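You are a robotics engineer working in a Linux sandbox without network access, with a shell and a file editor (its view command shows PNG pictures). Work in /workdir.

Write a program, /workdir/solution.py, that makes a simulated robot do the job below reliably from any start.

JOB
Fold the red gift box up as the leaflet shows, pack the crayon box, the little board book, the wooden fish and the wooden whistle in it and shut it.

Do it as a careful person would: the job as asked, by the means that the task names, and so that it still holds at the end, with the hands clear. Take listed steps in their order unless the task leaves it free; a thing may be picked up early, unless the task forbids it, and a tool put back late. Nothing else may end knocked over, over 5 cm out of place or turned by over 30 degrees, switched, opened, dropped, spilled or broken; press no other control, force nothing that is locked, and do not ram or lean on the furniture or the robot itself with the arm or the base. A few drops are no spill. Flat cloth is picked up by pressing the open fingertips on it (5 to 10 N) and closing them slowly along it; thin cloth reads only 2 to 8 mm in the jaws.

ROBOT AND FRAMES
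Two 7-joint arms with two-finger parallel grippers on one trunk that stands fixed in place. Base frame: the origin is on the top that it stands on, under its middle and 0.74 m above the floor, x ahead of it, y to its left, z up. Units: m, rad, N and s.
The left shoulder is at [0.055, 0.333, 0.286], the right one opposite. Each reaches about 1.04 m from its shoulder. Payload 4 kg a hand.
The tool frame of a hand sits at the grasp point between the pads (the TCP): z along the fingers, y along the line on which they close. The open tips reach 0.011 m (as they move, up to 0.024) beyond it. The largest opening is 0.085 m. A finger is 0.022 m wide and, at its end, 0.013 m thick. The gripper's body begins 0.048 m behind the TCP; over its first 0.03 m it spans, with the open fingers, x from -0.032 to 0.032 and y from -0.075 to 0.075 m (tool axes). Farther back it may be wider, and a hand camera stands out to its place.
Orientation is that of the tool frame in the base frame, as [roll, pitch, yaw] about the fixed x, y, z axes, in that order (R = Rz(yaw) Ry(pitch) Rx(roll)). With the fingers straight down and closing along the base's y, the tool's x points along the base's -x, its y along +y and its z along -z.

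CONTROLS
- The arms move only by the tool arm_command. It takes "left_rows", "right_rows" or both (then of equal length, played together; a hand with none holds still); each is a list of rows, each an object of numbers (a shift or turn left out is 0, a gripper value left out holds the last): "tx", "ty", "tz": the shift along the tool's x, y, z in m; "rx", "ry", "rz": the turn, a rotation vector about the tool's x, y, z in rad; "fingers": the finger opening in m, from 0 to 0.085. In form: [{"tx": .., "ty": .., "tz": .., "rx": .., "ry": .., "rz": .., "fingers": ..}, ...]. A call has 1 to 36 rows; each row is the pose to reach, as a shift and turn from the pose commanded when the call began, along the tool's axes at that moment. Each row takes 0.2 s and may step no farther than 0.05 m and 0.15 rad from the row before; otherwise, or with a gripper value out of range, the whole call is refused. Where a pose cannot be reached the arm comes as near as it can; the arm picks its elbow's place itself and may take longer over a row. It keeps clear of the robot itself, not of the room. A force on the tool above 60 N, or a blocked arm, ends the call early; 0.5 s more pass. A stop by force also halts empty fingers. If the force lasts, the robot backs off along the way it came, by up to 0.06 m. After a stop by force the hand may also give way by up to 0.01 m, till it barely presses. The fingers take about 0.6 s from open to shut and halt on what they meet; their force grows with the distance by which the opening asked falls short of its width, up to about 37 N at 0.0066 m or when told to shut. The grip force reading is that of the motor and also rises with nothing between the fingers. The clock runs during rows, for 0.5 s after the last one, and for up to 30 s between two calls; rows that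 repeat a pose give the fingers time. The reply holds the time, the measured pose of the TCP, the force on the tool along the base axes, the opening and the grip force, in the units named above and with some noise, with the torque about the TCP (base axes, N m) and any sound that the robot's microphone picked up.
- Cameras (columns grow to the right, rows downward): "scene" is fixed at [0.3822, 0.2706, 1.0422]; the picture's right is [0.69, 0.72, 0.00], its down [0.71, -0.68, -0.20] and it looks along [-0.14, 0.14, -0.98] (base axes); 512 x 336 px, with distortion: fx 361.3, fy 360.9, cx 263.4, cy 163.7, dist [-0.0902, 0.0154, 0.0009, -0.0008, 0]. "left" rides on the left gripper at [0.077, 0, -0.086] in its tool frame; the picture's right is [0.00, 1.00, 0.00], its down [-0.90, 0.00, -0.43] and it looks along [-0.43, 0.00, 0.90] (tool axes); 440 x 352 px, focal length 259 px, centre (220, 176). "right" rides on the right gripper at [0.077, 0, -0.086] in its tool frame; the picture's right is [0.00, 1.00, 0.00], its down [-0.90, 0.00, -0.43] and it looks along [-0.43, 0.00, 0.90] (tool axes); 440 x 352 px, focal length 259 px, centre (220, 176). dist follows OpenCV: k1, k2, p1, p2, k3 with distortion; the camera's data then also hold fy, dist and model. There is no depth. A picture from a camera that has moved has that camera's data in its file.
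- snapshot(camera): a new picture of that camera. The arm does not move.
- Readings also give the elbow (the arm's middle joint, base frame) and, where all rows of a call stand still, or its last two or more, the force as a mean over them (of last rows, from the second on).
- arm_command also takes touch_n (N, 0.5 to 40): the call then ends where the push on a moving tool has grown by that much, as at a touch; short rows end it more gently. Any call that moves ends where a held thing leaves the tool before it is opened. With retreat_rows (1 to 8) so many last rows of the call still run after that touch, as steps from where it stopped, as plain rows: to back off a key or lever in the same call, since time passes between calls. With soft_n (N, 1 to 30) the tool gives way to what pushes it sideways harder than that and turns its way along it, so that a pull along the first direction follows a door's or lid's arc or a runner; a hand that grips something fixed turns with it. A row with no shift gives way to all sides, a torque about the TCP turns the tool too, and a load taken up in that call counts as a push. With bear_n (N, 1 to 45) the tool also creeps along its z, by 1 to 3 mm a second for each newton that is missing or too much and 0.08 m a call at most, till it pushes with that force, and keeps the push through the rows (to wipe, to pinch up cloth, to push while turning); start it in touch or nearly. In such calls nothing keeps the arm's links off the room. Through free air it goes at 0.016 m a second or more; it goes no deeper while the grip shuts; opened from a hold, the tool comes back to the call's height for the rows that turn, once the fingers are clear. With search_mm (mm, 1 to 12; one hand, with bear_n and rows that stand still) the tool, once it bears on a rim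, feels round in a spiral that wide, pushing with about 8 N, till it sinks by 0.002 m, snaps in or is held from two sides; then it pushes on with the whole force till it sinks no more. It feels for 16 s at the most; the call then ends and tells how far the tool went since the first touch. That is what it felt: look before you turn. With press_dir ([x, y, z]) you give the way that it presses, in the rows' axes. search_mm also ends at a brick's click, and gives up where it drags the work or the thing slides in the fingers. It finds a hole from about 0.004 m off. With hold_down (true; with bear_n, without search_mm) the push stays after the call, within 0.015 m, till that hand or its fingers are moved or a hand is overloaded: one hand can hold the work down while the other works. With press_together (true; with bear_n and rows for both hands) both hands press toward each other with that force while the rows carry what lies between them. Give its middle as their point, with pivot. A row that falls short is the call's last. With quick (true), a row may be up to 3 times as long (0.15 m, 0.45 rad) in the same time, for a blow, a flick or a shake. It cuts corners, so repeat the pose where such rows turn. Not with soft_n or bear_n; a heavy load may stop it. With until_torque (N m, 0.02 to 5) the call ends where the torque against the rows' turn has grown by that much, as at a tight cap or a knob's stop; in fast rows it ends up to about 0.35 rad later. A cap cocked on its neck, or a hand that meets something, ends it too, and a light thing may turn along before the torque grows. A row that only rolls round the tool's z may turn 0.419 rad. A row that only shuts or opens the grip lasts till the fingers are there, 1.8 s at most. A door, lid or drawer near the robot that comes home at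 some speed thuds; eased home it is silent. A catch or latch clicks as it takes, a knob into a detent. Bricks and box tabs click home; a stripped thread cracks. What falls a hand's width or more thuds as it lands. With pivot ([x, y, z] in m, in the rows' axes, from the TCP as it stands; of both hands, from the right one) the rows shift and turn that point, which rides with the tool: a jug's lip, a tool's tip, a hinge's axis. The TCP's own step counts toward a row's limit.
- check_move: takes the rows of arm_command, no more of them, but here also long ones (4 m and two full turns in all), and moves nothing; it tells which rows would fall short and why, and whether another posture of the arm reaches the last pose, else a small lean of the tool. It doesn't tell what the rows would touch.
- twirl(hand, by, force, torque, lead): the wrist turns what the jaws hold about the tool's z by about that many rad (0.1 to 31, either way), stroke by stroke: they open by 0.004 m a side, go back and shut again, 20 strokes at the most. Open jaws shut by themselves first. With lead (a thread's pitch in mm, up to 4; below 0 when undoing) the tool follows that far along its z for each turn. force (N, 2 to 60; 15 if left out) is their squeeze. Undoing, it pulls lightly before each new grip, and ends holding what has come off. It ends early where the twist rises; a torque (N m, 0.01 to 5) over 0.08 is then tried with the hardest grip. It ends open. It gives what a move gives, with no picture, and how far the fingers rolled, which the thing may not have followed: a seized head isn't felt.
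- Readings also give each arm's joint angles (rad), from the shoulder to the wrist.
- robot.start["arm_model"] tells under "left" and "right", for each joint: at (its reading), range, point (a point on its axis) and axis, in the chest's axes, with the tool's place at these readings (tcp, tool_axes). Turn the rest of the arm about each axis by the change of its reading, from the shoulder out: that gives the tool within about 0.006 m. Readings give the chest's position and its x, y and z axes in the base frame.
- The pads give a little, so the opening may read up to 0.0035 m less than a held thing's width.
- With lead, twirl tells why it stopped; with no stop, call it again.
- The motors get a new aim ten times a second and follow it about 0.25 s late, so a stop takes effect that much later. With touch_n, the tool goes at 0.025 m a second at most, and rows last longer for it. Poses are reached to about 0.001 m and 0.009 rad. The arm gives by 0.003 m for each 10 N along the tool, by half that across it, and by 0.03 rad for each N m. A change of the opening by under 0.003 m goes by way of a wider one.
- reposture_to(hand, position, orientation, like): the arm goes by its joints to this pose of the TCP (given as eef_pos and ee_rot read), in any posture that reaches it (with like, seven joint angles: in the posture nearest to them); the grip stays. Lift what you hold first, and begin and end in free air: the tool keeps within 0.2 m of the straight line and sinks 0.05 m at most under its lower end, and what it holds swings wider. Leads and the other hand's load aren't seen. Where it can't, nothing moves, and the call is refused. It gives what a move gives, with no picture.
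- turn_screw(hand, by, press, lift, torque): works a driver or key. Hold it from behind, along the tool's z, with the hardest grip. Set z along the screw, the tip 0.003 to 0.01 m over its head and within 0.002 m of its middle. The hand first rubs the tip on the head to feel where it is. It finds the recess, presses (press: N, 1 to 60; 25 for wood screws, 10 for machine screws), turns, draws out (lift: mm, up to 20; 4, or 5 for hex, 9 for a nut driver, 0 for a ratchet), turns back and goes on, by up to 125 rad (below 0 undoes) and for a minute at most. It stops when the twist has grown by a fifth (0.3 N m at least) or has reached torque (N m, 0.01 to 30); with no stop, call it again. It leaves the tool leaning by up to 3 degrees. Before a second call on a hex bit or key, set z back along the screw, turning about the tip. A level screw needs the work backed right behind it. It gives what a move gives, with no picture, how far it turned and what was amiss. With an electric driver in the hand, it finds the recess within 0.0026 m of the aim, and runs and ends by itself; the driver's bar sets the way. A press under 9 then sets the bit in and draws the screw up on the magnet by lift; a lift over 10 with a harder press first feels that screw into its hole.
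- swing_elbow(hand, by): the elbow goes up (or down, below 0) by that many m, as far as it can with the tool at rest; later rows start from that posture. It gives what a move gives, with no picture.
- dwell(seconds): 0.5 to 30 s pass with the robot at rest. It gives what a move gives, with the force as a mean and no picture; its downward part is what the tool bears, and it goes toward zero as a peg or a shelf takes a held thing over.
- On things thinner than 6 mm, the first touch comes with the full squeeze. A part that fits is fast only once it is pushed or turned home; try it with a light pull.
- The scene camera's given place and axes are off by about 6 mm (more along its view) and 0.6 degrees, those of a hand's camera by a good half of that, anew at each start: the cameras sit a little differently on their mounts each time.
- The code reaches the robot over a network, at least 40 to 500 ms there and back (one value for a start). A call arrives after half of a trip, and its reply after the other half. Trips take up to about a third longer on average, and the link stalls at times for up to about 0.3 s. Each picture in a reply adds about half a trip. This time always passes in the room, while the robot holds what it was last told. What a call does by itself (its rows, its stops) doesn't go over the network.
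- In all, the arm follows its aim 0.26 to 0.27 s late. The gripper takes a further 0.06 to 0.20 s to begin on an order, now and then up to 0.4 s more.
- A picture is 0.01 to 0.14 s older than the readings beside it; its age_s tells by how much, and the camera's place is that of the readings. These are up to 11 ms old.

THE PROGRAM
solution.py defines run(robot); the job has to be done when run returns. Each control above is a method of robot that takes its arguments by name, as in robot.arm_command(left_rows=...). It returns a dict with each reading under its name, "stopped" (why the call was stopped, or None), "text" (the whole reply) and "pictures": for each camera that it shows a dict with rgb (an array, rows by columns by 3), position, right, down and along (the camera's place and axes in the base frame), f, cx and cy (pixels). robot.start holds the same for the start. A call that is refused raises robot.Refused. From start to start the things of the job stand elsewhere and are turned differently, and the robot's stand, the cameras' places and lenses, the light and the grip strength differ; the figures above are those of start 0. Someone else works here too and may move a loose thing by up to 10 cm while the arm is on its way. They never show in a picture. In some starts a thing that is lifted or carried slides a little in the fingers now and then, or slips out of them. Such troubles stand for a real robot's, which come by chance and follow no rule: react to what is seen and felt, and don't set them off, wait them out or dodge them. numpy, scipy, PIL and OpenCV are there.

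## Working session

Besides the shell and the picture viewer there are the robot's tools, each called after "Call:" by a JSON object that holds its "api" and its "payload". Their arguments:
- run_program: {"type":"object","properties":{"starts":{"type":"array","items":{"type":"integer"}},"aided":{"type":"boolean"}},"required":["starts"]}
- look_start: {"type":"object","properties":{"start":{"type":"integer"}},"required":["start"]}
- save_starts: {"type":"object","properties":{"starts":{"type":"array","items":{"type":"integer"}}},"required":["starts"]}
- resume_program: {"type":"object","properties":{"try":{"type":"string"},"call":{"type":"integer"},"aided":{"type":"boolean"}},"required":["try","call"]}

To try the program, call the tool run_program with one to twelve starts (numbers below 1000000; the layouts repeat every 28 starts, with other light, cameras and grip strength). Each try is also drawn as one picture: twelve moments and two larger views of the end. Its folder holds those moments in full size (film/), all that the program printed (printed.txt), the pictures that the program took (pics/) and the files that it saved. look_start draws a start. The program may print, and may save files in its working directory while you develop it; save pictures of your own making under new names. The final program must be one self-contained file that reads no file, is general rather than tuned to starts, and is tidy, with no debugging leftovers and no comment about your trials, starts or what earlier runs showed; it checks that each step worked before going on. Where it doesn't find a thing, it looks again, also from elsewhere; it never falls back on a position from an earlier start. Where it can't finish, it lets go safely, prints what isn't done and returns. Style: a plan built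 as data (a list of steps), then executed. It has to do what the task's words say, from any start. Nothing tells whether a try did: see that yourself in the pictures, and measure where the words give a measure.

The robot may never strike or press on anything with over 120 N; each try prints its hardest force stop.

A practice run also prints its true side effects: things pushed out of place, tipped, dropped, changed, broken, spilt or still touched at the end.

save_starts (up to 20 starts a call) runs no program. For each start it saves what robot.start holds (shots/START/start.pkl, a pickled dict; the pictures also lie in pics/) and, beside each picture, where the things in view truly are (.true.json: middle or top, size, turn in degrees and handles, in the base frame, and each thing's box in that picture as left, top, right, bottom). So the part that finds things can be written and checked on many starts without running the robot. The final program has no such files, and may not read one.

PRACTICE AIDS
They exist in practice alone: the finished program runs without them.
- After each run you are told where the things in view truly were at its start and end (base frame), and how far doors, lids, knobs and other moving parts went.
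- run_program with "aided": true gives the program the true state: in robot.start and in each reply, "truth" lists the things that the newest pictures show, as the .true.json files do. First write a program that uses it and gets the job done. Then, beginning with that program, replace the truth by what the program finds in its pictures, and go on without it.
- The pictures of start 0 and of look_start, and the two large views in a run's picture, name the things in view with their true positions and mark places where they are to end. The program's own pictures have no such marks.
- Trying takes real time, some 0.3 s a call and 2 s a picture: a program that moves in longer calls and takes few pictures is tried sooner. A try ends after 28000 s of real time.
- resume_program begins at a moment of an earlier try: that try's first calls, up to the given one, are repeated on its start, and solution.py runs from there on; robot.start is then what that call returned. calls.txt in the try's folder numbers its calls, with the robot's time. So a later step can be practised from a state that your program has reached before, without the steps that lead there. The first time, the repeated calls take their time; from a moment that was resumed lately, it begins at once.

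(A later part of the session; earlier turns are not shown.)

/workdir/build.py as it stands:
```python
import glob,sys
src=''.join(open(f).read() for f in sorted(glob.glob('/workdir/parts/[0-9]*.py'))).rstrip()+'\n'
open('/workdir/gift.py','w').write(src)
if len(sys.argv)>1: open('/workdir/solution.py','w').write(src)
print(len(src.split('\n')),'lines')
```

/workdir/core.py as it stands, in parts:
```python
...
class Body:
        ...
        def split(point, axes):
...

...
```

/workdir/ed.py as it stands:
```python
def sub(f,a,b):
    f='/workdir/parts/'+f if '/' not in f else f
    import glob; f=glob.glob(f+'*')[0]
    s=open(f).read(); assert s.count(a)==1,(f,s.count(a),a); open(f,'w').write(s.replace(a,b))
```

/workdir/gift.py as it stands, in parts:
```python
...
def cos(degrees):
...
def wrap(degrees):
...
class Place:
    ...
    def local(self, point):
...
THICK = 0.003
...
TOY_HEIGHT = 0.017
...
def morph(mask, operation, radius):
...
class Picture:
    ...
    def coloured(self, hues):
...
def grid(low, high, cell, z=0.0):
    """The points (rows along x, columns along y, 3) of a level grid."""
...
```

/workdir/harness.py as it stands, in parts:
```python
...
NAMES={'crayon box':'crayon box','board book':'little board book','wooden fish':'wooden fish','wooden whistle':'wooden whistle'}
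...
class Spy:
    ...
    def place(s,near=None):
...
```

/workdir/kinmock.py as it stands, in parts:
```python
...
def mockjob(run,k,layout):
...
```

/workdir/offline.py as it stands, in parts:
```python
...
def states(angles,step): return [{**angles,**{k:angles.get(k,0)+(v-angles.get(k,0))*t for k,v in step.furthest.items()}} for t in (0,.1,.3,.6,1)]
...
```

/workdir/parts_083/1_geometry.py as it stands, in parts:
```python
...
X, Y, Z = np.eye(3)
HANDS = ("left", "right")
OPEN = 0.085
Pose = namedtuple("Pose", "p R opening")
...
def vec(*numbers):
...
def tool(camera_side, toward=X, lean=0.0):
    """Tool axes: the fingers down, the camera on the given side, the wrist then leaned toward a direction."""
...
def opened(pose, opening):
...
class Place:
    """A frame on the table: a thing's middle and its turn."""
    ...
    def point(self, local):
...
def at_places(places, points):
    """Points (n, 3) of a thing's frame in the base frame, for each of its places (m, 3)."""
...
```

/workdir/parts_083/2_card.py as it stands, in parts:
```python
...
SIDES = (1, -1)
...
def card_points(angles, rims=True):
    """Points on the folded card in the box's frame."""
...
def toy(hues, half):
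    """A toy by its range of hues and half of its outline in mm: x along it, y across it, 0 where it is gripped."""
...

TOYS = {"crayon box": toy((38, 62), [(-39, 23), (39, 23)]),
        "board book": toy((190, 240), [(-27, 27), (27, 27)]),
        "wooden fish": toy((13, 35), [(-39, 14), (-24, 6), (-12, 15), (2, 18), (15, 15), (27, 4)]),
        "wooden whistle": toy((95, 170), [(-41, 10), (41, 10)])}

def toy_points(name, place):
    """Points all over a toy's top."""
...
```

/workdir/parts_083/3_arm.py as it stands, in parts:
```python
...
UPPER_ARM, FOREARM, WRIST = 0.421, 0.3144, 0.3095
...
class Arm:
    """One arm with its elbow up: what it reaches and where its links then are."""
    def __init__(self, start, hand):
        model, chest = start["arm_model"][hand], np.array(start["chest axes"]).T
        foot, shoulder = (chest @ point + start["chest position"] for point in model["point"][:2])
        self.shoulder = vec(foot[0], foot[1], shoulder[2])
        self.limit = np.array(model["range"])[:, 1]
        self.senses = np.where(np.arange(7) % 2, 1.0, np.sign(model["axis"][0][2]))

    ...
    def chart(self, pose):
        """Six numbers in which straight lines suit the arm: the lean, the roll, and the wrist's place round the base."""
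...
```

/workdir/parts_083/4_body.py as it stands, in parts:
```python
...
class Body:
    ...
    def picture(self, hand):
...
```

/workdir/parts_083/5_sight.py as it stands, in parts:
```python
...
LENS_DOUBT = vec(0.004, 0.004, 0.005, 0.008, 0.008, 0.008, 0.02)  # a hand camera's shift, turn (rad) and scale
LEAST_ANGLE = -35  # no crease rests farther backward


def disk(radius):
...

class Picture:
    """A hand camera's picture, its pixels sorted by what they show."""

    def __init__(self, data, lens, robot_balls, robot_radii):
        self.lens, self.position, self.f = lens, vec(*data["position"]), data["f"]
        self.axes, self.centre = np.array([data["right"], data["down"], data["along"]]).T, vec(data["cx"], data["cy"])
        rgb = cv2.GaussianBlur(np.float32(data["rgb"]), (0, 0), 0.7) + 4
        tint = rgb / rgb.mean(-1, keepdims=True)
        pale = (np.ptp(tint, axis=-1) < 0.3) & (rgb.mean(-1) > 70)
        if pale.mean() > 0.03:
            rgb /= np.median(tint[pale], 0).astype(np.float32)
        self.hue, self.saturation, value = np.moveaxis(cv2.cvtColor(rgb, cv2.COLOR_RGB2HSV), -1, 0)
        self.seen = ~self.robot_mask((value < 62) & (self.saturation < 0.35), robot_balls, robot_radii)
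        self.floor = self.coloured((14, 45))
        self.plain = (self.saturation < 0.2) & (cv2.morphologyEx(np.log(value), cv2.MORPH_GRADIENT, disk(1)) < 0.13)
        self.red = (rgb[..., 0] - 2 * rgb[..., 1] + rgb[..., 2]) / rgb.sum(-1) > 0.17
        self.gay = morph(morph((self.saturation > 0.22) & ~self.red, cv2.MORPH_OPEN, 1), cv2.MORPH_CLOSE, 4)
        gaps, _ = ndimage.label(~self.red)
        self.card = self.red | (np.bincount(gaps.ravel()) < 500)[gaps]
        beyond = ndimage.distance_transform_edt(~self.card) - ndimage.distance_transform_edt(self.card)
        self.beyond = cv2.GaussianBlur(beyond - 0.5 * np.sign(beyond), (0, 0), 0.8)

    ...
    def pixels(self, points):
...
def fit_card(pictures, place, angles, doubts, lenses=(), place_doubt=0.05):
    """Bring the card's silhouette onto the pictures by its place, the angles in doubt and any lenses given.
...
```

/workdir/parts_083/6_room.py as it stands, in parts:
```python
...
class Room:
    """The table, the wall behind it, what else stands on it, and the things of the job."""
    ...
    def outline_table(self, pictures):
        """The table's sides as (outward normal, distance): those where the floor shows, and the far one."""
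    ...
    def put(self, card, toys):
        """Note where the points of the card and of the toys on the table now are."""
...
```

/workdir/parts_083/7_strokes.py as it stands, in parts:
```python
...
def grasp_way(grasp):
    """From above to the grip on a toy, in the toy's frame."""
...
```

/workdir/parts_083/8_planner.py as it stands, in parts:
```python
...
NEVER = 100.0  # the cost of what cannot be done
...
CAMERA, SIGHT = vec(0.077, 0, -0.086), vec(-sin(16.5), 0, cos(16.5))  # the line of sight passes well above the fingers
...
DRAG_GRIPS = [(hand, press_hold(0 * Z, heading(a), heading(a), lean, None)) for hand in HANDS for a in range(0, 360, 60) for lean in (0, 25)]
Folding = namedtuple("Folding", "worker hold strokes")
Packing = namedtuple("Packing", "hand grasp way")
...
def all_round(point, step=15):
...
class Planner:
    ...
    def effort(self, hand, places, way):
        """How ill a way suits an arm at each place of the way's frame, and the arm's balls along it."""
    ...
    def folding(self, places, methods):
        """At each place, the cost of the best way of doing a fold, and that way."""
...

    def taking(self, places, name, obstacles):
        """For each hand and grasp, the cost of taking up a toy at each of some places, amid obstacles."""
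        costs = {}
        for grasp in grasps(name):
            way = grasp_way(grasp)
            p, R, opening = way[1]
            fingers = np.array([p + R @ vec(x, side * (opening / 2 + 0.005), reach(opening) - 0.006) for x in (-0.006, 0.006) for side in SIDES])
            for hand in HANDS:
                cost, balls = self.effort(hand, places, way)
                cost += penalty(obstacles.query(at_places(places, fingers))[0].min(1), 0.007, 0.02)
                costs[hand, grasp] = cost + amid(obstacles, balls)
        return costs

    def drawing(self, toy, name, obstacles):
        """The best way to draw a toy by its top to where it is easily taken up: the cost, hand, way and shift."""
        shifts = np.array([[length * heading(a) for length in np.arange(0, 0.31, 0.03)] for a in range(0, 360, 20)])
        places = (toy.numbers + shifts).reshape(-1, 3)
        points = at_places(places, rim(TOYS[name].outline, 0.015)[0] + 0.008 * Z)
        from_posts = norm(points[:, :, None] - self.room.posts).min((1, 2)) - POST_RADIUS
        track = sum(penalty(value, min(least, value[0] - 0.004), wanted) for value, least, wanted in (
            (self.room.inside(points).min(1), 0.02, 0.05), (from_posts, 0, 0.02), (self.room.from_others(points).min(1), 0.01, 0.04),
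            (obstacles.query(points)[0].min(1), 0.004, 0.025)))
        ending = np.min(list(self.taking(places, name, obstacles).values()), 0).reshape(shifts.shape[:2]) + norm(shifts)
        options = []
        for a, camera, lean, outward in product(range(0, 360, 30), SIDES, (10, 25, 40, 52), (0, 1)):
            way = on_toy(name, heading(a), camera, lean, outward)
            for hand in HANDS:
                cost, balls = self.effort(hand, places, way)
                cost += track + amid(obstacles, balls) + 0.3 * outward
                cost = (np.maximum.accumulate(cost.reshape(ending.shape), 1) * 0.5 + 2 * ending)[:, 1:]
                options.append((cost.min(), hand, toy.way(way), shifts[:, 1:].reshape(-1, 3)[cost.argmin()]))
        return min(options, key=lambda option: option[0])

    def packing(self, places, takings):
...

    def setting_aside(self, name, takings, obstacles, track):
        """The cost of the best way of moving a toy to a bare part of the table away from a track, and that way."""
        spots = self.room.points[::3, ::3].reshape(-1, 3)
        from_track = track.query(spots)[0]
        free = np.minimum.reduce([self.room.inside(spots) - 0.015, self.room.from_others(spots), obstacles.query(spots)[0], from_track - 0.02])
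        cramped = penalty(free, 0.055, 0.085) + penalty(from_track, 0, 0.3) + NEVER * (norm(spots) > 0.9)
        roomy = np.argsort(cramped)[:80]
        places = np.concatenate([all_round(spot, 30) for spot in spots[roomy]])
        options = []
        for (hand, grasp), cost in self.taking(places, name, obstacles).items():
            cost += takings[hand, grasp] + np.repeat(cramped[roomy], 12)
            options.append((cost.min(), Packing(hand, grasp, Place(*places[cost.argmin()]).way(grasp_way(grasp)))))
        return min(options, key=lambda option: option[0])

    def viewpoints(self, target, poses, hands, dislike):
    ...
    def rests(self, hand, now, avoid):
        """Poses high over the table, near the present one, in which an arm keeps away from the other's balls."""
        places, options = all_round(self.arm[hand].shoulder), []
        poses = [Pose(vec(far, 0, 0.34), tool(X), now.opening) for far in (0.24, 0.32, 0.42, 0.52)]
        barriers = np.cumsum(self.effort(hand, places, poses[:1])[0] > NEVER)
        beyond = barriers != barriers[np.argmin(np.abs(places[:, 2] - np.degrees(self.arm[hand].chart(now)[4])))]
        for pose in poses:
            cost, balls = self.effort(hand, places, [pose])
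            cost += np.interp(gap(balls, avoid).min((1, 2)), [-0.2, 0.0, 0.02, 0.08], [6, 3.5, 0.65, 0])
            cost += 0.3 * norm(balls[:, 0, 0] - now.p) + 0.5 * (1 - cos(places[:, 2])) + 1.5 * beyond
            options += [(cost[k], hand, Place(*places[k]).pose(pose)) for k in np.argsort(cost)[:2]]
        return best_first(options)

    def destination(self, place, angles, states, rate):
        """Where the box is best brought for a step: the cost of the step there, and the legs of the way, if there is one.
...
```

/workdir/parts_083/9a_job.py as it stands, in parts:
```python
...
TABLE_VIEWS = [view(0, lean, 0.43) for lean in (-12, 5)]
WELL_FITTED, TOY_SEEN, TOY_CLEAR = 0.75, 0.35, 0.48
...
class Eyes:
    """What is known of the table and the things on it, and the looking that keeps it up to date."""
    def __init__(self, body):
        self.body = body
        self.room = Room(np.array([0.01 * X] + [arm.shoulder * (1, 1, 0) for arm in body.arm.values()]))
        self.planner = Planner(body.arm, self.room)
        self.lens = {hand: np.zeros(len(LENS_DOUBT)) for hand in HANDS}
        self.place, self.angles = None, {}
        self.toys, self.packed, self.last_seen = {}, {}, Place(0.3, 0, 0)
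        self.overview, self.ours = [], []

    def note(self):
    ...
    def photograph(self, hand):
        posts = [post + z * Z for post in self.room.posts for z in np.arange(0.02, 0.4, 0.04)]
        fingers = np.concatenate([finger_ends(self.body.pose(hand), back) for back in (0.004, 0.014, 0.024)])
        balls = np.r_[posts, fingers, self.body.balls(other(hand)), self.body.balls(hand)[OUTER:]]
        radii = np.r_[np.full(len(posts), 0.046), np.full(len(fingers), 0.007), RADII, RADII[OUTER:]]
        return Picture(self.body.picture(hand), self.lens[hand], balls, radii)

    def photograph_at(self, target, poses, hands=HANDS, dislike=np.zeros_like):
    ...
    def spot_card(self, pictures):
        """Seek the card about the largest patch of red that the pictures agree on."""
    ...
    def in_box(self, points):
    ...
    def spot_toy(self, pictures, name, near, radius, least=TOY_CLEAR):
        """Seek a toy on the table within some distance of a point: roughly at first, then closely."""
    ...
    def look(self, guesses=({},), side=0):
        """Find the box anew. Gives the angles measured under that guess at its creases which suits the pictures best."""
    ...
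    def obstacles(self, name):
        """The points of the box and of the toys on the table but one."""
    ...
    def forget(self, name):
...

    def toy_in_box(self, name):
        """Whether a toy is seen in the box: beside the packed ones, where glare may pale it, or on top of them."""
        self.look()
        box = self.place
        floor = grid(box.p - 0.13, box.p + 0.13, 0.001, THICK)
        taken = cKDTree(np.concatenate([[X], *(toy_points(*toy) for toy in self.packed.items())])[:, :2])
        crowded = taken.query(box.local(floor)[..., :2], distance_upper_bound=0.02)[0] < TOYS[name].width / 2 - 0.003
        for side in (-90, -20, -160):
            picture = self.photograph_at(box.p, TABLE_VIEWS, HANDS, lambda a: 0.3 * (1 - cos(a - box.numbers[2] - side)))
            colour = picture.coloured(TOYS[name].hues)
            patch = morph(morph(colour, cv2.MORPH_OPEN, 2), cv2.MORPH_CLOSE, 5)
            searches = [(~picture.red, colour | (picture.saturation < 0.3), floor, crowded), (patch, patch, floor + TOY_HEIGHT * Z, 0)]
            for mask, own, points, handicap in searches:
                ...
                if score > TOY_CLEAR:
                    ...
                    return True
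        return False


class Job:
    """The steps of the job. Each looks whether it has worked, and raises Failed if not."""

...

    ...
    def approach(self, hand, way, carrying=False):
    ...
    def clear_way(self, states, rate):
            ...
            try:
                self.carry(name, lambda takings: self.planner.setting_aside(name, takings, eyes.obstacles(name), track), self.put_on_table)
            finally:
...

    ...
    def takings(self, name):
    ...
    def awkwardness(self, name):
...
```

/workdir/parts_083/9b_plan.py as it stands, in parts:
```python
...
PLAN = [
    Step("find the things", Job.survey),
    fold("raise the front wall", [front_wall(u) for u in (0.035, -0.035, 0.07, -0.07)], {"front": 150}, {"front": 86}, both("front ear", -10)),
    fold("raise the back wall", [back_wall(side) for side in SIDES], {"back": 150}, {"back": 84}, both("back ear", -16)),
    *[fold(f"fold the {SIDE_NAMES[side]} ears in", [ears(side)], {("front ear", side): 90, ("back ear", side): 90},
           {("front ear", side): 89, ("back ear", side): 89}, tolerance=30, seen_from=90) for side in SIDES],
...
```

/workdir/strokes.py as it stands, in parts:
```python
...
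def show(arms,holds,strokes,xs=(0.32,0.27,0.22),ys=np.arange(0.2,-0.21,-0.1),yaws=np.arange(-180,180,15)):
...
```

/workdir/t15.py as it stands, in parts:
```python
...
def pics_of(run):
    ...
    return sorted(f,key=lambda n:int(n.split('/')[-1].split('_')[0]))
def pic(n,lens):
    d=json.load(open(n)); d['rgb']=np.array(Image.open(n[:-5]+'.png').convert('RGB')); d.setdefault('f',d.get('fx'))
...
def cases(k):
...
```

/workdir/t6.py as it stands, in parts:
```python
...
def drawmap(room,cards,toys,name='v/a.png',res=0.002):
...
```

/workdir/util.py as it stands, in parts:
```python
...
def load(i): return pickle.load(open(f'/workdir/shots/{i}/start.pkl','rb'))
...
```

```bash
cd /workdir && ls -d runs/*_start{6,34,62,90} | tail -6; ls runs/08*_start{34,62,90}/state* 2>/dev/null | head -8; cat kinmock.py | head -60; cat t5.py | head -40; ls runs/083_start146/pics/*.json | sed 's/.*\///; s/.json//' | tail -16 | tr '\n' ' '
```

```text
runs/061_start6
runs/062_start6
runs/063_start34
runs/064_start62
runs/067_start62
runs/079_start90
from t6 import *
class B(Body):
    def __init__(s,arm,aim): s.arm=arm; s.aim=dict(aim); s.dice=np.random.default_rng(0); s.clicked=False
    def balls(s,h): return s.arm[h].along(*arrays([s.aim[h]]))[1][0]
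    def pose(s,h): return s.aim[h]
    def raise_elbow(s,h): pass
    def move(s,h,way,*a,**k): s.aim[h]=way[-1]
    def travel(s,h,goal,room,carrying=False):
        t=time.time()
        try: Body.travel(s,h,goal,room,carrying); ok='ok'
        except Failed: ok='FAIL'; raise
        finally:
            bl=s.arm[h].along(*arrays([goal]))[1][0]
            if s.verbose: print('   travel',h,goal.p,'j0 %.0f'%np.degrees(s.arm[h].chart(goal)[4]),ok,'trunk %.3f(%d) gap %.3f room %.3f'%(s.arm[h].from_trunk(bl).min(),s.arm[h].from_trunk(bl).argmin(),gap(bl,s.balls(other(h))).min(),room.clearance(bl).min()),'%.1fs'%(time.time()-t))
    verbose=True
def mockjob(run,k,layout):
    d,rd,aim=load_state(run,k); s=load(layout); arm={h:Arm(s,h) for h in HANDS}
    job=Job.__new__(Job); job.body=B(arm,aim); job.eyes=e=Eyes(job.body); e.__dict__.update(d); e.room.__dict__.update(rd); job.room,job.planner=e.room,e.planner
    e.photograph=lambda h: None
    return job
from offline import *
import sys,resource
for i in map(int,sys.argv[1].split(',')):
    s,arm,room,place,toys=world(i); pl=Planner(arm,room); A={}; out=[]
    for k,st in enumerate(PLAN):
        if st.methods is None:
            if k==10: toys={}
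            continue
        if k in map(int,sys.argv[2].split(',')):
            room.put(place.point(card_points(A)),[toy_points(n,p) for n,p in toys.items()]); t=time.time()
            try:
                c,legs=pl.destination(place,A,states(A,st),lambda P: pl.folding(P,st.methods))
                if legs is None: raise Failed()
                if legs: place=legs[-1][2][-1]
                out.append(f'{k}: {c:.2f} {len(legs)}L {np.round(place.numbers,2)} in {room.inside(place.p):.2f} {time.time()-t:.0f}s')
            except Failed as e: out.append(f'{k}: NONE')
        A={**A,**st.resting,**st.besides}
    print(i,' | '.join(out),'mem',resource.getrusage(0).ru_maxrss//1000,flush=True)
215_left 219_right 225_left 238_left 243_left 247_right 253_left 267_left 271_left 274_right 281_left 294_left 298_left 300_right 305_left 318_left 
```

```bash
cd /workdir && ls runs/079_start90/ | tr '\n' ' '; grep -n "setting_aside\|END\|PRINT" runs/079_start90/log.txt | head -12 | cut -c1-150; cat > t23.py <<'E'
from kinmock import *
import json
job=mockjob('079_start90',1,6); e=job.eyes; b=job.body
e.place=Place(0.151,-0.206,81)
e.toys={'crayon box':Place(.06,.17,-30),'board book':Place(.336,-.211,-123),'wooden fish':Place(.566,-.316,60),'wooden whistle':Place(.378,-.405,-130)}
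e.note()
def toolpose(n):
    d=json.load(open(f'runs/083_start146/pics/{n}.json')); r,dn,al=(vec(*d[k]) for k in ('right','down','along'))
    R=np.array([r,dn,al]).T@np.linalg.inv(np.array([[0,1,0],[-.9,0,-.43],[-.43,0,.9]]).T); u,_,v=np.linalg.svd(R); R=u@v
    return Pose(vec(*d['position'])-R@CAMERA,R,OPEN)
for n in '267_left 271_left 274_right 281_left 294_left 298_left 300_right 305_left 318_left'.split():
    p=toolpose(n); h=n.split('_')[1]; print(n,p.p,'j0 %.0f'%np.degrees(b.arm[h].chart(p)[4]))
b.aim={'left':toolpose('298_left'),'right':toolpose('300_right')}
st=PLAN[2]; A=e.angles; S=states(A,st); rate=lambda Q: job.planner.folding(Q,st.methods)
job.room.put(e.place.point(card_points(A)),[])
c,legs=job.planner.destination(e.place,A,S,rate); e.note(); print(c,[(l[0],l[2][-1].numbers) for l in legs])
places=[e.place]+[p for l in legs for p in l[2]]
track=cKDTree(np.concatenate([p.point(card_points(A)) for p in places]))
print({n:(round(track.query(toy_points(n,t))[0].min(),3),round(job.awkwardness(n),2)) for n,t in e.toys.items()})
name='board book'; cost,ch=job.planner.setting_aside(name,job.takings(name),e.obstacles(name),track); print(cost,ch.hand,ch.way[1].p)
drawmap(job.room,[p.point(card_points(A)) for p in (places[0],places[-1])],[toy_points(*t) for t in e.toys.items()]+[ch.way[1].p[None]])
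way=e.toys[name].way(grasp_way(ch.grasp)); job.approach(ch.hand,way); e.forget(name)
pickle.dump((b.aim,ch.hand,ch.way),open('/tmp/s.pkl','wb'))
try: job.approach(ch.hand,[opened(p,0.) for p in ch.way],carrying=True)
except Failed as x: print(x)
print({h:(b.aim[h].p,round(np.degrees(b.arm[h].chart(b.aim[h])[4]))) for h in HANDS})
E
time python t23.py
```

```text
calls.txt film film.png log.txt overview.gz pics printed.txt solution.py state_0.pkl state_1.pkl state_10.pkl state_11.pkl state_12.pkl state_13.pkl state_14.pkl state_2.pkl state_3.pkl state_4.pkl state_5.pkl state_6.pkl state_7.pkl state_8.pkl state_9.pkl trace.txt 10:[34] END 0 True cpu 29 pics 14 t 80
25:[75] END 1 True cpu 10 pics 19 t 206
29:[75]   setting_aside crayon box 0.23 right [0.0648 0.1428 0.0308] 
31:[78]   setting_aside crayon box 0.23 right [0.0648 0.1428 0.0308] 
35:[96]   setting_aside wooden fish 0.28 right [ 0.597  -0.2851  0.0321] 
37:[98]   setting_aside wooden fish 0.28 right [ 0.597  -0.2851  0.0321] 
41:[112]   setting_aside wooden whistle 1.01 right [0.15  0.08  0.034] 
43:[114]   setting_aside wooden whistle 1.02 right [0.15  0.08  0.034] 
47:[131]   setting_aside board book 1.45 left [-0.2126  0.6545  0.0294] 
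49:[135]   setting_aside board book 1.44 left [-0.2126  0.6545  0.0294] 
55:[149] PRINT Could not raise the back wall: no free way for the left hand
77:[214] END 2 True cpu 53 pics 36 t 601
267_left [ 0.33  -0.218  0.328] j0 -58
271_left [ 0.184 -0.079  0.298] j0 -64
274_right [ 0.214 -0.319  0.297] j0 -21
281_left [ 0.318 -0.235  0.126] j0 -71
294_left [ 0.329 -0.213  0.329] j0 -58
298_left [ 0.183 -0.081  0.299] j0 -64
300_right [ 0.214 -0.32   0.298] j0 -21
305_left [ 0.319 -0.236  0.127] j0 -71
318_left [ 0.333 -0.215  0.329] j0 -58
0.3391982094928281 [('left', array([  0.351,  -0.331, 131.   ])), ('right', array([  0.451,  -0.481, 141.   ]))]
{'crayon box': (np.float64(0.124), np.float64(0.18)), 'board book': (np.float64(0.002), np.float64(0.01)), 'wooden fish': (np.float64(0.053), np.float64(0.02)), 'wooden whistle': (np.float64(0.003), np.float64(0.42))}
0.9775914816964187 left [-0.213  0.655  0.029]
   travel right [ 0.337 -0.49   0.34 ] j0 -30 ok trunk 0.192(15) gap 0.193 room 0.244 0.1s
   travel left [ 0.319 -0.237  0.126] j0 -71 ok trunk 0.086(22) gap 0.084 room 0.089 0.1s
   travel left [-0.226  0.677  0.126] j0 128 FAIL trunk 0.306(25) gap 0.605 room 0.005 1.6s
no free way for the left hand
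{'left': (array([ 0.319, -0.237,  0.126]), -71), 'right': (array([ 0.337, -0.49 ,  0.34 ]), -30)}
real	0m10.480s
user	0m9.565s
sys	0m0.935s
```

View /workdir/v/a.png

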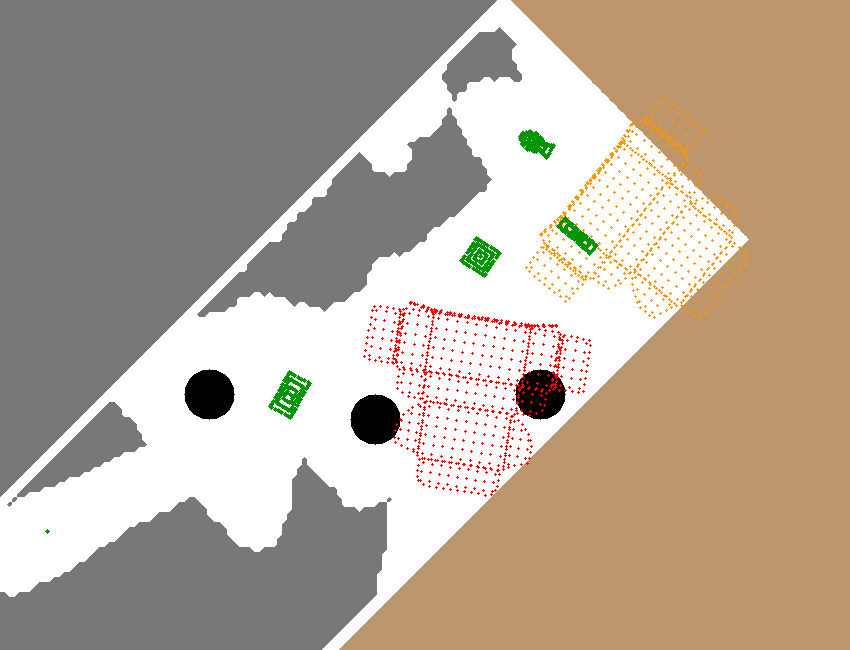

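```bash
cd /workdir
python - <<'E'
from ed import sub
sub('5','''class Picture:
    """A hand camera's picture, its pixels sorted by what they show."""

    def __init__(self, data, lens, robot_balls, robot_radii):''','''def table_tint(rgb):
    """About how a hand camera tints the table, judged by the black fingers at the foot of its picture."""
    foot = np.float32(rgb[-60:]) + 4
    fingers = foot[foot.sum(-1) <= np.percentile(foot.sum(-1), 15)].mean(0)
    return np.float32(fingers / fingers.mean() * TABLE_TO_FINGERS)


class Picture:
    """A hand camera's picture, its pixels sorted by what they show."""

    def __init__(self, data, lens, cast, robot_balls, robot_radii):''')
sub('5','''        pale = (np.ptp(tint, axis=-1) < 0.3) & (rgb.mean(-1) > 70)
        if pale.mean() > 0.03:
            rgb /= np.median(tint[pale], 0).astype(np.float32)
''','''        pale = (np.ptp(tint / cast, axis=-1) < 0.22) & (rgb.mean(-1) > 70)
        rgb /= np.median(tint[pale], 0) if pale.mean() > 0.03 else cast
''')
sub('5','''LEAST_ANGLE = -35  # no crease rests farther backward
''','''LEAST_ANGLE = -35  # no crease rests farther backward
TABLE_TO_FINGERS = vec(0.93, 1.01, 1.08)  # the table's red, green and blue over those of the fingers, at equal brightness
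''')
sub('9a','''        self.place, self.angles = None, {}
''','''        self.cast = {hand: table_tint(body.last["pictures"][hand]["rgb"]) for hand in HANDS}
        self.place, self.angles = None, {}
''')
sub('9a','self.lens[hand], balls, radii)','self.lens[hand], self.cast[hand], balls, radii)')

# barred swings
sub('8','''    def setting_aside(self, name, takings, obstacles, track):
        """The cost of the best way of moving a toy to a bare part of the table away from a track, and that way."""''',
'''    def barred(self, hand, start, points):
        """For each of some points, whether something stands in the way of an arm's swing there from a start."""
        shoulder = self.arm[hand].shoulder
        barriers = np.cumsum(self.effort(hand, all_round(shoulder), RESTS[:1])[0] > NEVER)
        x, y, _ = (np.r_[[start], points] - shoulder).T
        passed = barriers[np.round(np.degrees(np.arctan2(y, x)) / 15 + 12).astype(int) % 24]
        return passed[1:] != passed[0]

    def setting_aside(self, name, toy, takings, obstacles, track):
        """The cost of the best way of moving a toy to a bare part of the table away from a track, and that way."""''')
sub('8','''        roomy = np.argsort(cramped)[:80]
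        places = np.concatenate([all_round(spot, 30) for spot in spots[roomy]])
        options = []
        for (hand, grasp), cost in self.taking(places, name, obstacles).items():
            cost += takings[hand, grasp] + np.repeat(cramped[roomy], 12)
            options.append((cost.min(), Packing(hand, grasp, Place(*places[cost.argmin()]).way(grasp_way(grasp)))))
        return min(options, key=lambda option: option[0])
''','''        options = []
        for hand in HANDS:
            awkward = cramped + 10 * self.barred(hand, toy.p, spots)
            best = np.argsort(awkward)[:80]
            places = np.concatenate([all_round(spot, 30) for spot in spots[best]])
            for (_, grasp), cost in self.taking(places, name, obstacles, [hand]).items():
                cost += takings[hand, grasp] + np.repeat(awkward[best], 12)
                options.append((cost.min(), Packing(hand, grasp, Place(*places[cost.argmin()]).way(grasp_way(grasp)))))
        return min(options, key=lambda option: option[0])
''')
sub('8','def taking(self, places, name, obstacles):','def taking(self, places, name, obstacles, hands=HANDS):')
sub('8','''for side in SIDES])
            for hand in HANDS:''','''for side in SIDES])
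            for hand in hands:''')
sub('8','''        poses = [Pose(vec(far, 0, 0.34), tool(X), now.opening) for far in (0.24, 0.32, 0.42, 0.52)]
        barriers = np.cumsum(self.effort(hand, places, poses[:1])[0] > NEVER)
        beyond = barriers != barriers[np.argmin(np.abs(places[:, 2] - np.degrees(self.arm[hand].chart(now)[4])))]
        for pose in poses:
''','''        beyond = self.barred(hand, now.p - WRIST * now.R[:, 2], at_places(places, X[None])[:, 0])
        for pose in (opened(rest, now.opening) for rest in RESTS):
''')
sub('8','''Folding = namedtuple''','''RESTS = [Pose(vec(far, 0, 0.34), tool(X), OPEN) for far in (0.24, 0.32, 0.42, 0.52)]  # from the foot of an arm
Folding = namedtuple''')
sub('9a','self.planner.setting_aside(name, takings, eyes','self.planner.setting_aside(name, eyes.toys[name], takings, eyes')
E
python build.py && sed -i 's/return Picture(d,lens\[\(.*\)\],\[\],\[\])/h=\1; return Picture(d,lens[h],cast_of(n,h),[],[])/' t15.py && sed -i 's/^def pic(n,lens):/def cast_of(n,h): return table_tint(np.array(Image.open(os.path.dirname(n)+f"\/000_{h}.png").convert("RGB")))\ndef pic(n,lens):/' t15.py && sed -i 's/^def mockjob/class _R: pass\ndef mockjob/; s/job.body=B(arm,aim); job.eyes/job.body=B(arm,aim); job.body.last=s; job.balked=[]; job.eyes/' kinmock.py && sed -i 's/setting_aside(name,job/setting_aside(name,e.toys[name],job/' t23.py && python t23.py | tail -6
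cat > t24.py <<'E'
from t15 import *
worst=[]
for d in sorted(glob.glob('runs/08[1-3]_*')):
    f=pics_of(d.split('/')[1])
    for h in HANDS:
        if not os.path.exists(f'{d}/pics/000_{h}.png'): continue
        cast=cast_of(d+'/pics/x',h); D=[];C=[]
        for n in [n for n in f if h in n.split('/')[-1]][::3]:
            if not os.path.exists(n[:-5]+'.png'): continue
            rgb=cv2.GaussianBlur(np.float32(np.array(Image.open(n[:-5]+'.png').convert('RGB'))),(0,0),0.7)[::2,::2]+4; tint=rgb/rgb.mean(-1,keepdims=True)
            p0=(np.ptp(tint,axis=-1)<0.3)&(rgb.mean(-1)>70); p1=(np.ptp(tint/cast,axis=-1)<0.22)&(rgb.mean(-1)>70)
            old=np.median(tint[p0],0) if p0.mean()>.03 else None; new=np.median(tint[p1],0) if p1.mean()>.03 else cast
            C.append(new)
            if old is not None and p0.mean()>.1: D.append(np.ptp(new/old))
        if C: worst.append((max(D or [0]),d,h,np.ptp(np.median(C,0)/cast),max(np.ptp(c/np.median(C,0)) for c in C)))
for w in sorted(worst)[::-1][:6]: print(w)
print('prior err',np.round(sorted(w[3] for w in worst)[-6:],3),'spread',[(w[1][5:],w[2],round(float(w[4]),2)) for w in sorted(worst,key=lambda w:w[4])[-6:]])
E
python t24.py
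```

```text
1978 lines
{'crayon box': (np.float64(0.124), np.float64(0.18)), 'board book': (np.float64(0.002), np.float64(0.01)), 'wooden fish': (np.float64(0.053), np.float64(0.02)), 'wooden whistle': (np.float64(0.003), np.float64(0.42))}
1.7493045703214587 left [0.147 0.105 0.029]
   travel right [ 0.337 -0.49   0.34 ] j0 -30 ok trunk 0.192(15) gap 0.193 room 0.244 0.1s
   travel left [ 0.319 -0.237  0.126] j0 -71 ok trunk 0.086(22) gap 0.084 room 0.089 0.1s
   travel left [0.134 0.083 0.126] j0 -84 ok trunk 0.016(13) gap 0.236 room 0.052 0.4s
{'left': (array([0.134, 0.083, 0.126]), -84), 'right': (array([ 0.337, -0.49 ,  0.34 ]), -30)}
(np.float32(0.10066146), 'runs/082_start126', 'left', np.float32(0.14372611), np.float32(0.105308294))
(np.float32(0.05916643), 'runs/081_start65', 'left', np.float32(0.09446335), np.float32(0.07754123))
(np.float32(0.03824252), 'runs/083_start164', 'right', np.float32(0.10592103), np.float32(0.052413166))
(np.float32(0.038125098), 'runs/081_start82', 'right', np.float32(0.0049102306), np.float32(0.04891616))
(np.float32(0.03732872), 'runs/083_start145', 'left', np.float32(0.1496104), np.float32(0.05047989))
(np.float32(0.03249848), 'runs/081_start81', 'right', np.float32(0.120606065), np.float32(0.02659446))
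prior err [0.127 0.132 0.134 0.144 0.15  0.159] spread [('083_start164', 'left', 0.07), ('083_start166', 'right', 0.07), ('081_start65', 'left', 0.08), ('082_start115', 'left', 0.08), ('082_start126', 'left', 0.11), ('083_start162', 'right', 0.11)]
```

```bash
cd /workdir && python - <<'E'
from ed import sub
sub('5','''        rgb /= np.median(tint[pale], 0) if pale.mean() > 0.03 else cast
''','''        if pale.mean() > 0.08:
            cast[:] = np.median(tint[pale], 0)
        rgb /= cast
''')
sub('5','''    """A hand camera's picture, its pixels sorted by what they show."""
''','''    """A hand camera's picture, its pixels sorted by what they show. If the table shows, it renews the camera's cast."""
''')
E
python build.py && python - <<'E'
import re
s=open('t15.py').read()
s=s.replace('def cast_of(n,h): return table_tint(','CASTS={}\ndef cast_of(n,h): return CASTS.setdefault((os.path.dirname(n),h),table_tint(').replace('.convert("RGB")))\ndef pic','.convert("RGB"))))\ndef pic')
open('t15.py','w').write(s)
E
cat > t25.py <<'E'
from t15 import *
import sys
for run in sys.argv[1:]:
    f=pics_of(run); lens={h:np.zeros(7) for h in HANDS}; s=load(int(run.split('start')[1])%28); arm={h:Arm(s,h) for h in HANDS}
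    room=Room(np.array([0.01 * X] + [a.shoulder * (1, 1, 0) for a in arm.values()]))
    P=[pic(n,lens) for n in f[:10]]
    room.outline_table(P); print(run,[(round(float(np.degrees(np.arctan2(o[1],o[0])))),round(float(d),3)) for o,d in room.sides],[c for k,c in CASTS.items() if run in k[0]])
    e=Eyes.__new__(Eyes); e.room=room; e.angles={}; e.place=e.spot_card(P); e.place,_,q=fit_card(P,e.place,{},{},list(lens.values())); print(e.place.numbers,q)
    print({n:(lambda p:p and p.numbers)(e.spot_toy(P,n,e.place.p,0.75,TOY_SEEN)) for n in TOYS})
    if run==sys.argv[1]:
        ims=[]
        for p in P[5:9]:
            im=np.zeros(p.red.shape+(3,),np.uint8); im[p.plain]=200; im[p.floor]=(40,90,140); im[p.gay&~p.floor]=(0,200,0); im[p.red]=(0,0,220); im[~p.seen]=(90,0,0); ims.append(im)
        cv2.imwrite('v/a.png',cv2.resize(np.hstack(ims),None,fx=.75,fy=.75))
E
python t25.py 083_start162 082_start126 083_start145
```

```text
1980 lines
083_start162 [(180, 0.33), (0, 0.37), (90, 0.4)] [array([1.043, 1.035, 0.933], dtype=float32), array([1.232, 0.991, 0.777], dtype=float32)]
[ 0.181 -0.1   59.521] 1.0
{'crayon box': array([ 0.278,  0.279, 78.   ]), 'board book': array([0.147, 0.197, 6.   ]), 'wooden fish': array([  0.029,   0.206, -69.   ]), 'wooden whistle': array([  0.194,   0.326, 102.   ])}
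082_start126 [(180, 0.33), (0, 0.37), (90, 0.5)] [array([1.141, 1.03 , 0.831], dtype=float32), array([1.084, 1.052, 0.864], dtype=float32)]
[   0.156   -0.139 -117.266] 0.9624664879356568
{'crayon box': array([  0.011,   0.178, 177.   ]), 'board book': array([ 0.3  ,  0.405, 51.   ]), 'wooden fish': array([ 0.146,  0.241, 66.   ]), 'wooden whistle': array([  0.163,   0.344, 108.   ])}
083_start145 [(180, 0.23), (0, 0.47), (90, 0.89)] [array([1.098, 1.065, 0.837], dtype=float32), array([1.051, 1.062, 0.886], dtype=float32)]
[  0.291   0.3   -44.654] 1.0
{'crayon box': array([  0.398,   0.678, 114.   ]), 'board book': array([ 0.161,  0.758, 45.   ]), 'wooden fish': array([  0.282,   0.673, 114.   ]), 'wooden whistle': array([  0.385,   0.797, 111.   ])}
```

View /workdir/v/a.png

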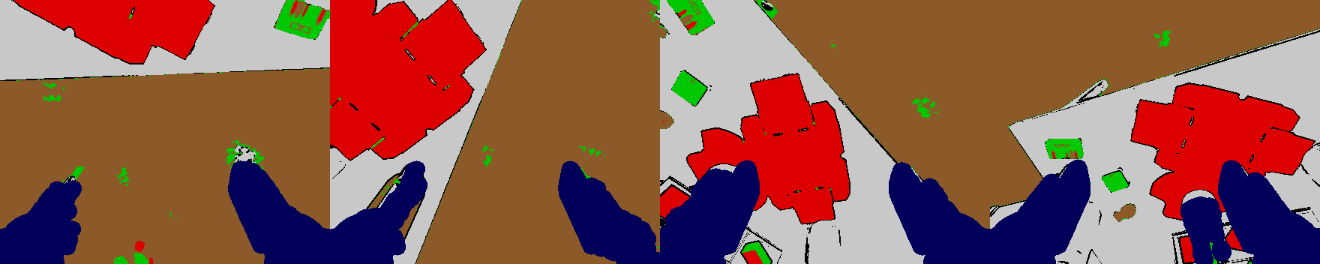

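```bash
cd /workdir && python - <<'E'
from ed import sub
s=open('parts/9a_job.py').read()
a=s.index('    def toy_in_box(self, name):'); b=s.index('class Job:')
s=s[:a]+'''    def spot_packed(self, picture, name, stacked):
        """Seek a toy on top of the other packed ones, or beside them, where glare may pale it. Gives whether it is seen."""
        box, colour = self.place, picture.coloured(TOYS[name].hues)
        points = grid(box.p - 0.13, box.p + 0.13, 0.001, THICK + stacked * TOY_HEIGHT)
        handicap = 1.0 * ~self.in_box(points)
        if stacked:
            mask = colour = morph(morph(colour, cv2.MORPH_OPEN, 2), cv2.MORPH_CLOSE, 5)
        else:
            mask, colour = ~picture.red, colour | (picture.saturation < 0.3)
            taken = cKDTree(np.concatenate([[X], *(toy_points(*toy) for toy in self.packed.items() if toy[0] != name)])[:, :2])
            handicap += taken.query(box.local(points)[..., :2], distance_upper_bound=0.02)[0] < TOYS[name].width / 2 - 0.003
        place, score = search_toy([picture], [mask], [colour], name, points, handicap, 3)
        if score > TOY_CLEAR:
            self.packed[name] = Place(*box.local(place.p)[:2], place.numbers[2] - box.numbers[2])
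        return score > TOY_CLEAR

    def toy_in_box(self, name):
        """Whether a toy is seen in the box. If so, the places of all the packed toys are renewed."""
        self.look()
        yaw = self.place.numbers[2]
        for side in (-90, -20, -160):
            picture = self.photograph_at(self.place.p, TABLE_VIEWS, HANDS, lambda a: 0.3 * (1 - cos(a - yaw - side)))
            if self.spot_packed(picture, name, False) or self.spot_packed(picture, name, True):
                for packed in self.packed.keys() - {name}:
                    self.spot_packed(picture, packed, False)
                return True
        return False


'''+s[b:]
open('parts/9a_job.py','w').write(s)
E
python build.py; cat > t26.py <<'E'
from t15 import *
import gift as G
from harness import NAMES
SC=[]; st=G.search_toy
def search_toy(*a,**k):
    r=st(*a,**k); SC.append(r[1]); return r
G.search_toy=search_toy
for run,d,n in cases(10):
    if run<'079': continue
    T=pickle.load(gzip.open(f'runs/{run}/state_10.pkl','rb'))[4]
    e=Eyes.__new__(Eyes); e.place=d['place']; e.packed=dict(d['packed']); p=pic(n,d['lens']); out=[]; t=time.time()
    b=T['red gift box']; y=b['yaw']; y+=180*(abs(wrap(y-e.place.numbers[2]))>90); TB=Place(*b['centre'][:2],y)
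    for nm in TOYS:
        old=e.packed[nm]; ok=e.spot_packed(p,nm,False); new=e.packed[nm]; tr=TB.local(vec(*T[NAMES[nm]]['centre']))
        ext=np.abs(new.point(TOYS[nm].outline)[:,0]).max()
        out.append('%s %.2f du %4.1f/%4.1f ext %.0f'%(nm.split()[-1][:4],SC[-1],1000*(old.p[0]-tr[0]),1000*(new.p[0]-tr[0]),1000*ext))
    print(run[:3]+run[9:],' | '.join(out),'%.0fs'%(time.time()-t))
E
python t26.py
```

```text
1989 lines
07949 box 0.45 du -2.0/-2.0 ext 75 | book 0.66 du  1.6/-1.4 ext 31 | fish 0.82 du -0.8/-1.0 ext 74 | whis 0.71 du  1.5/ 1.5 ext 70 7s
07951 box 0.41 du  5.9/ 5.9 ext 73 | book 0.82 du  1.8/ 1.0 ext 38 | fish 0.11 du -5.9/-5.9 ext 84 | whis 0.75 du  0.4/ 0.4 ext 67 7s
07981 box 0.80 du  8.9/-2.1 ext 86 | book 0.86 du  1.0/-1.6 ext 32 | fish 0.81 du  0.9/ 0.8 ext 73 | whis 0.81 du -1.2/-1.2 ext 72 7s
07990 box 0.33 du 11.4/11.4 ext 74 | book 0.74 du  1.2/ 2.5 ext 39 | fish 0.31 du -116.7/-116.7 ext 82 | whis 0.68 du  1.5/ 1.5 ext 70 8s
08182 box 0.44 du -2.9/-2.9 ext 77 | book 0.74 du -1.5/ 0.1 ext 33 | fish 0.10 du 363.4/363.4 ext 83 | whis 0.76 du -0.6/-0.6 ext 75 6s
082112 box 0.49 du -0.9/-3.6 ext 81 | book 0.71 du -0.3/-0.1 ext 33 | fish 0.87 du  0.3/ 1.2 ext 74 | whis 0.78 du -0.7/-0.7 ext 66 6s
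082113 box 0.63 du  0.4/ 0.1 ext 74 | book 0.75 du  1.8/ 1.0 ext 34 | fish 0.74 du  1.4/ 1.4 ext 74 | whis 0.75 du  0.1/ 0.1 ext 68 6s
082115 box 0.52 du -0.6/-2.5 ext 74 | book 0.72 du  1.0/-0.3 ext 32 | fish 0.86 du -1.1/ 0.1 ext 74 | whis 0.80 du -0.6/-0.6 ext 68 8s
082119 box 0.60 du -1.4/-1.9 ext 77 | book 0.70 du  0.5/ 0.2 ext 33 | fish 0.52 du  1.1/-0.6 ext 73 | whis 0.72 du -0.0/-0.0 ext 70 6s
082121 box 0.50 du  0.3/-1.7 ext 77 | book 0.69 du  2.3/ 1.8 ext 35 | fish 0.81 du  0.7/-0.2 ext 73 | whis 0.76 du  1.5/ 1.5 ext 70 7s
082122 box 0.48 du  1.4/ 1.4 ext 73 | book 0.67 du -2.3/-0.6 ext 32 | fish 0.87 du  0.2/ 1.0 ext 74 | whis 0.78 du  1.0/ 1.0 ext 66 7s
082123 box 0.62 du  0.9/ 1.3 ext 73 | book 0.80 du  0.7/ 0.9 ext 34 | fish 0.83 du  0.4/ 1.3 ext 74 | whis 0.78 du  2.3/ 2.3 ext 69 9s
082126 box 0.81 du -0.1/ 0.2 ext 75 | book 0.83 du  0.3/ 0.1 ext 33 | fish 0.77 du  1.4/ 1.2 ext 72 | whis 0.81 du -0.6/-0.6 ext 64 8s
082131 box 0.74 du  0.7/-0.3 ext 76 | book 0.71 du -1.2/-1.5 ext 32 | fish 0.67 du -1.0/-0.8 ext 73 | whis 0.80 du  2.3/ 2.3 ext 68 7s
082137 box 0.65 du -0.9/-1.4 ext 74 | book 0.67 du -0.4/-0.6 ext 33 | fish 0.79 du -0.5/-0.3 ext 73 | whis 0.77 du -0.3/-0.3 ext 68 6s
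```

```bash
cd /workdir && cat > t27.py <<'E'
from t15 import *
ims=[]
for run,d,n in cases(10):
    if run not in ('079_start49','079_start51','079_start90','081_start82','082_start112','082_start122'): continue
    p=pic(n,d['lens']); c=p.pixels(d['place'].p).astype(int); im=cv2.imread(n[:-5]+'.png')
    m=np.zeros_like(im); m[~p.red]=90; m[p.coloured(TOYS['crayon box'].hues)]=(0,220,220)
    for nm,pl in d['packed'].items(): cv2.polylines(im,[np.int32(p.pixels(d['place'].point(pl.point(TOYS[nm].outline)+0.02*Z))*16)],True,(255,255,255),1,shift=4)
    cr=lambda a: cv2.resize(np.pad(a,((80,80),(80,80),(0,0)))[c[1]+10:c[1]+150,c[0]+10:c[0]+150],(250,250),interpolation=cv2.INTER_CUBIC)
    ims.append(np.vstack([cr(im),cr(m)]))
cv2.imwrite('v/a.png',np.hstack(ims))
E
python t27.py
```

```text
(no output)
```

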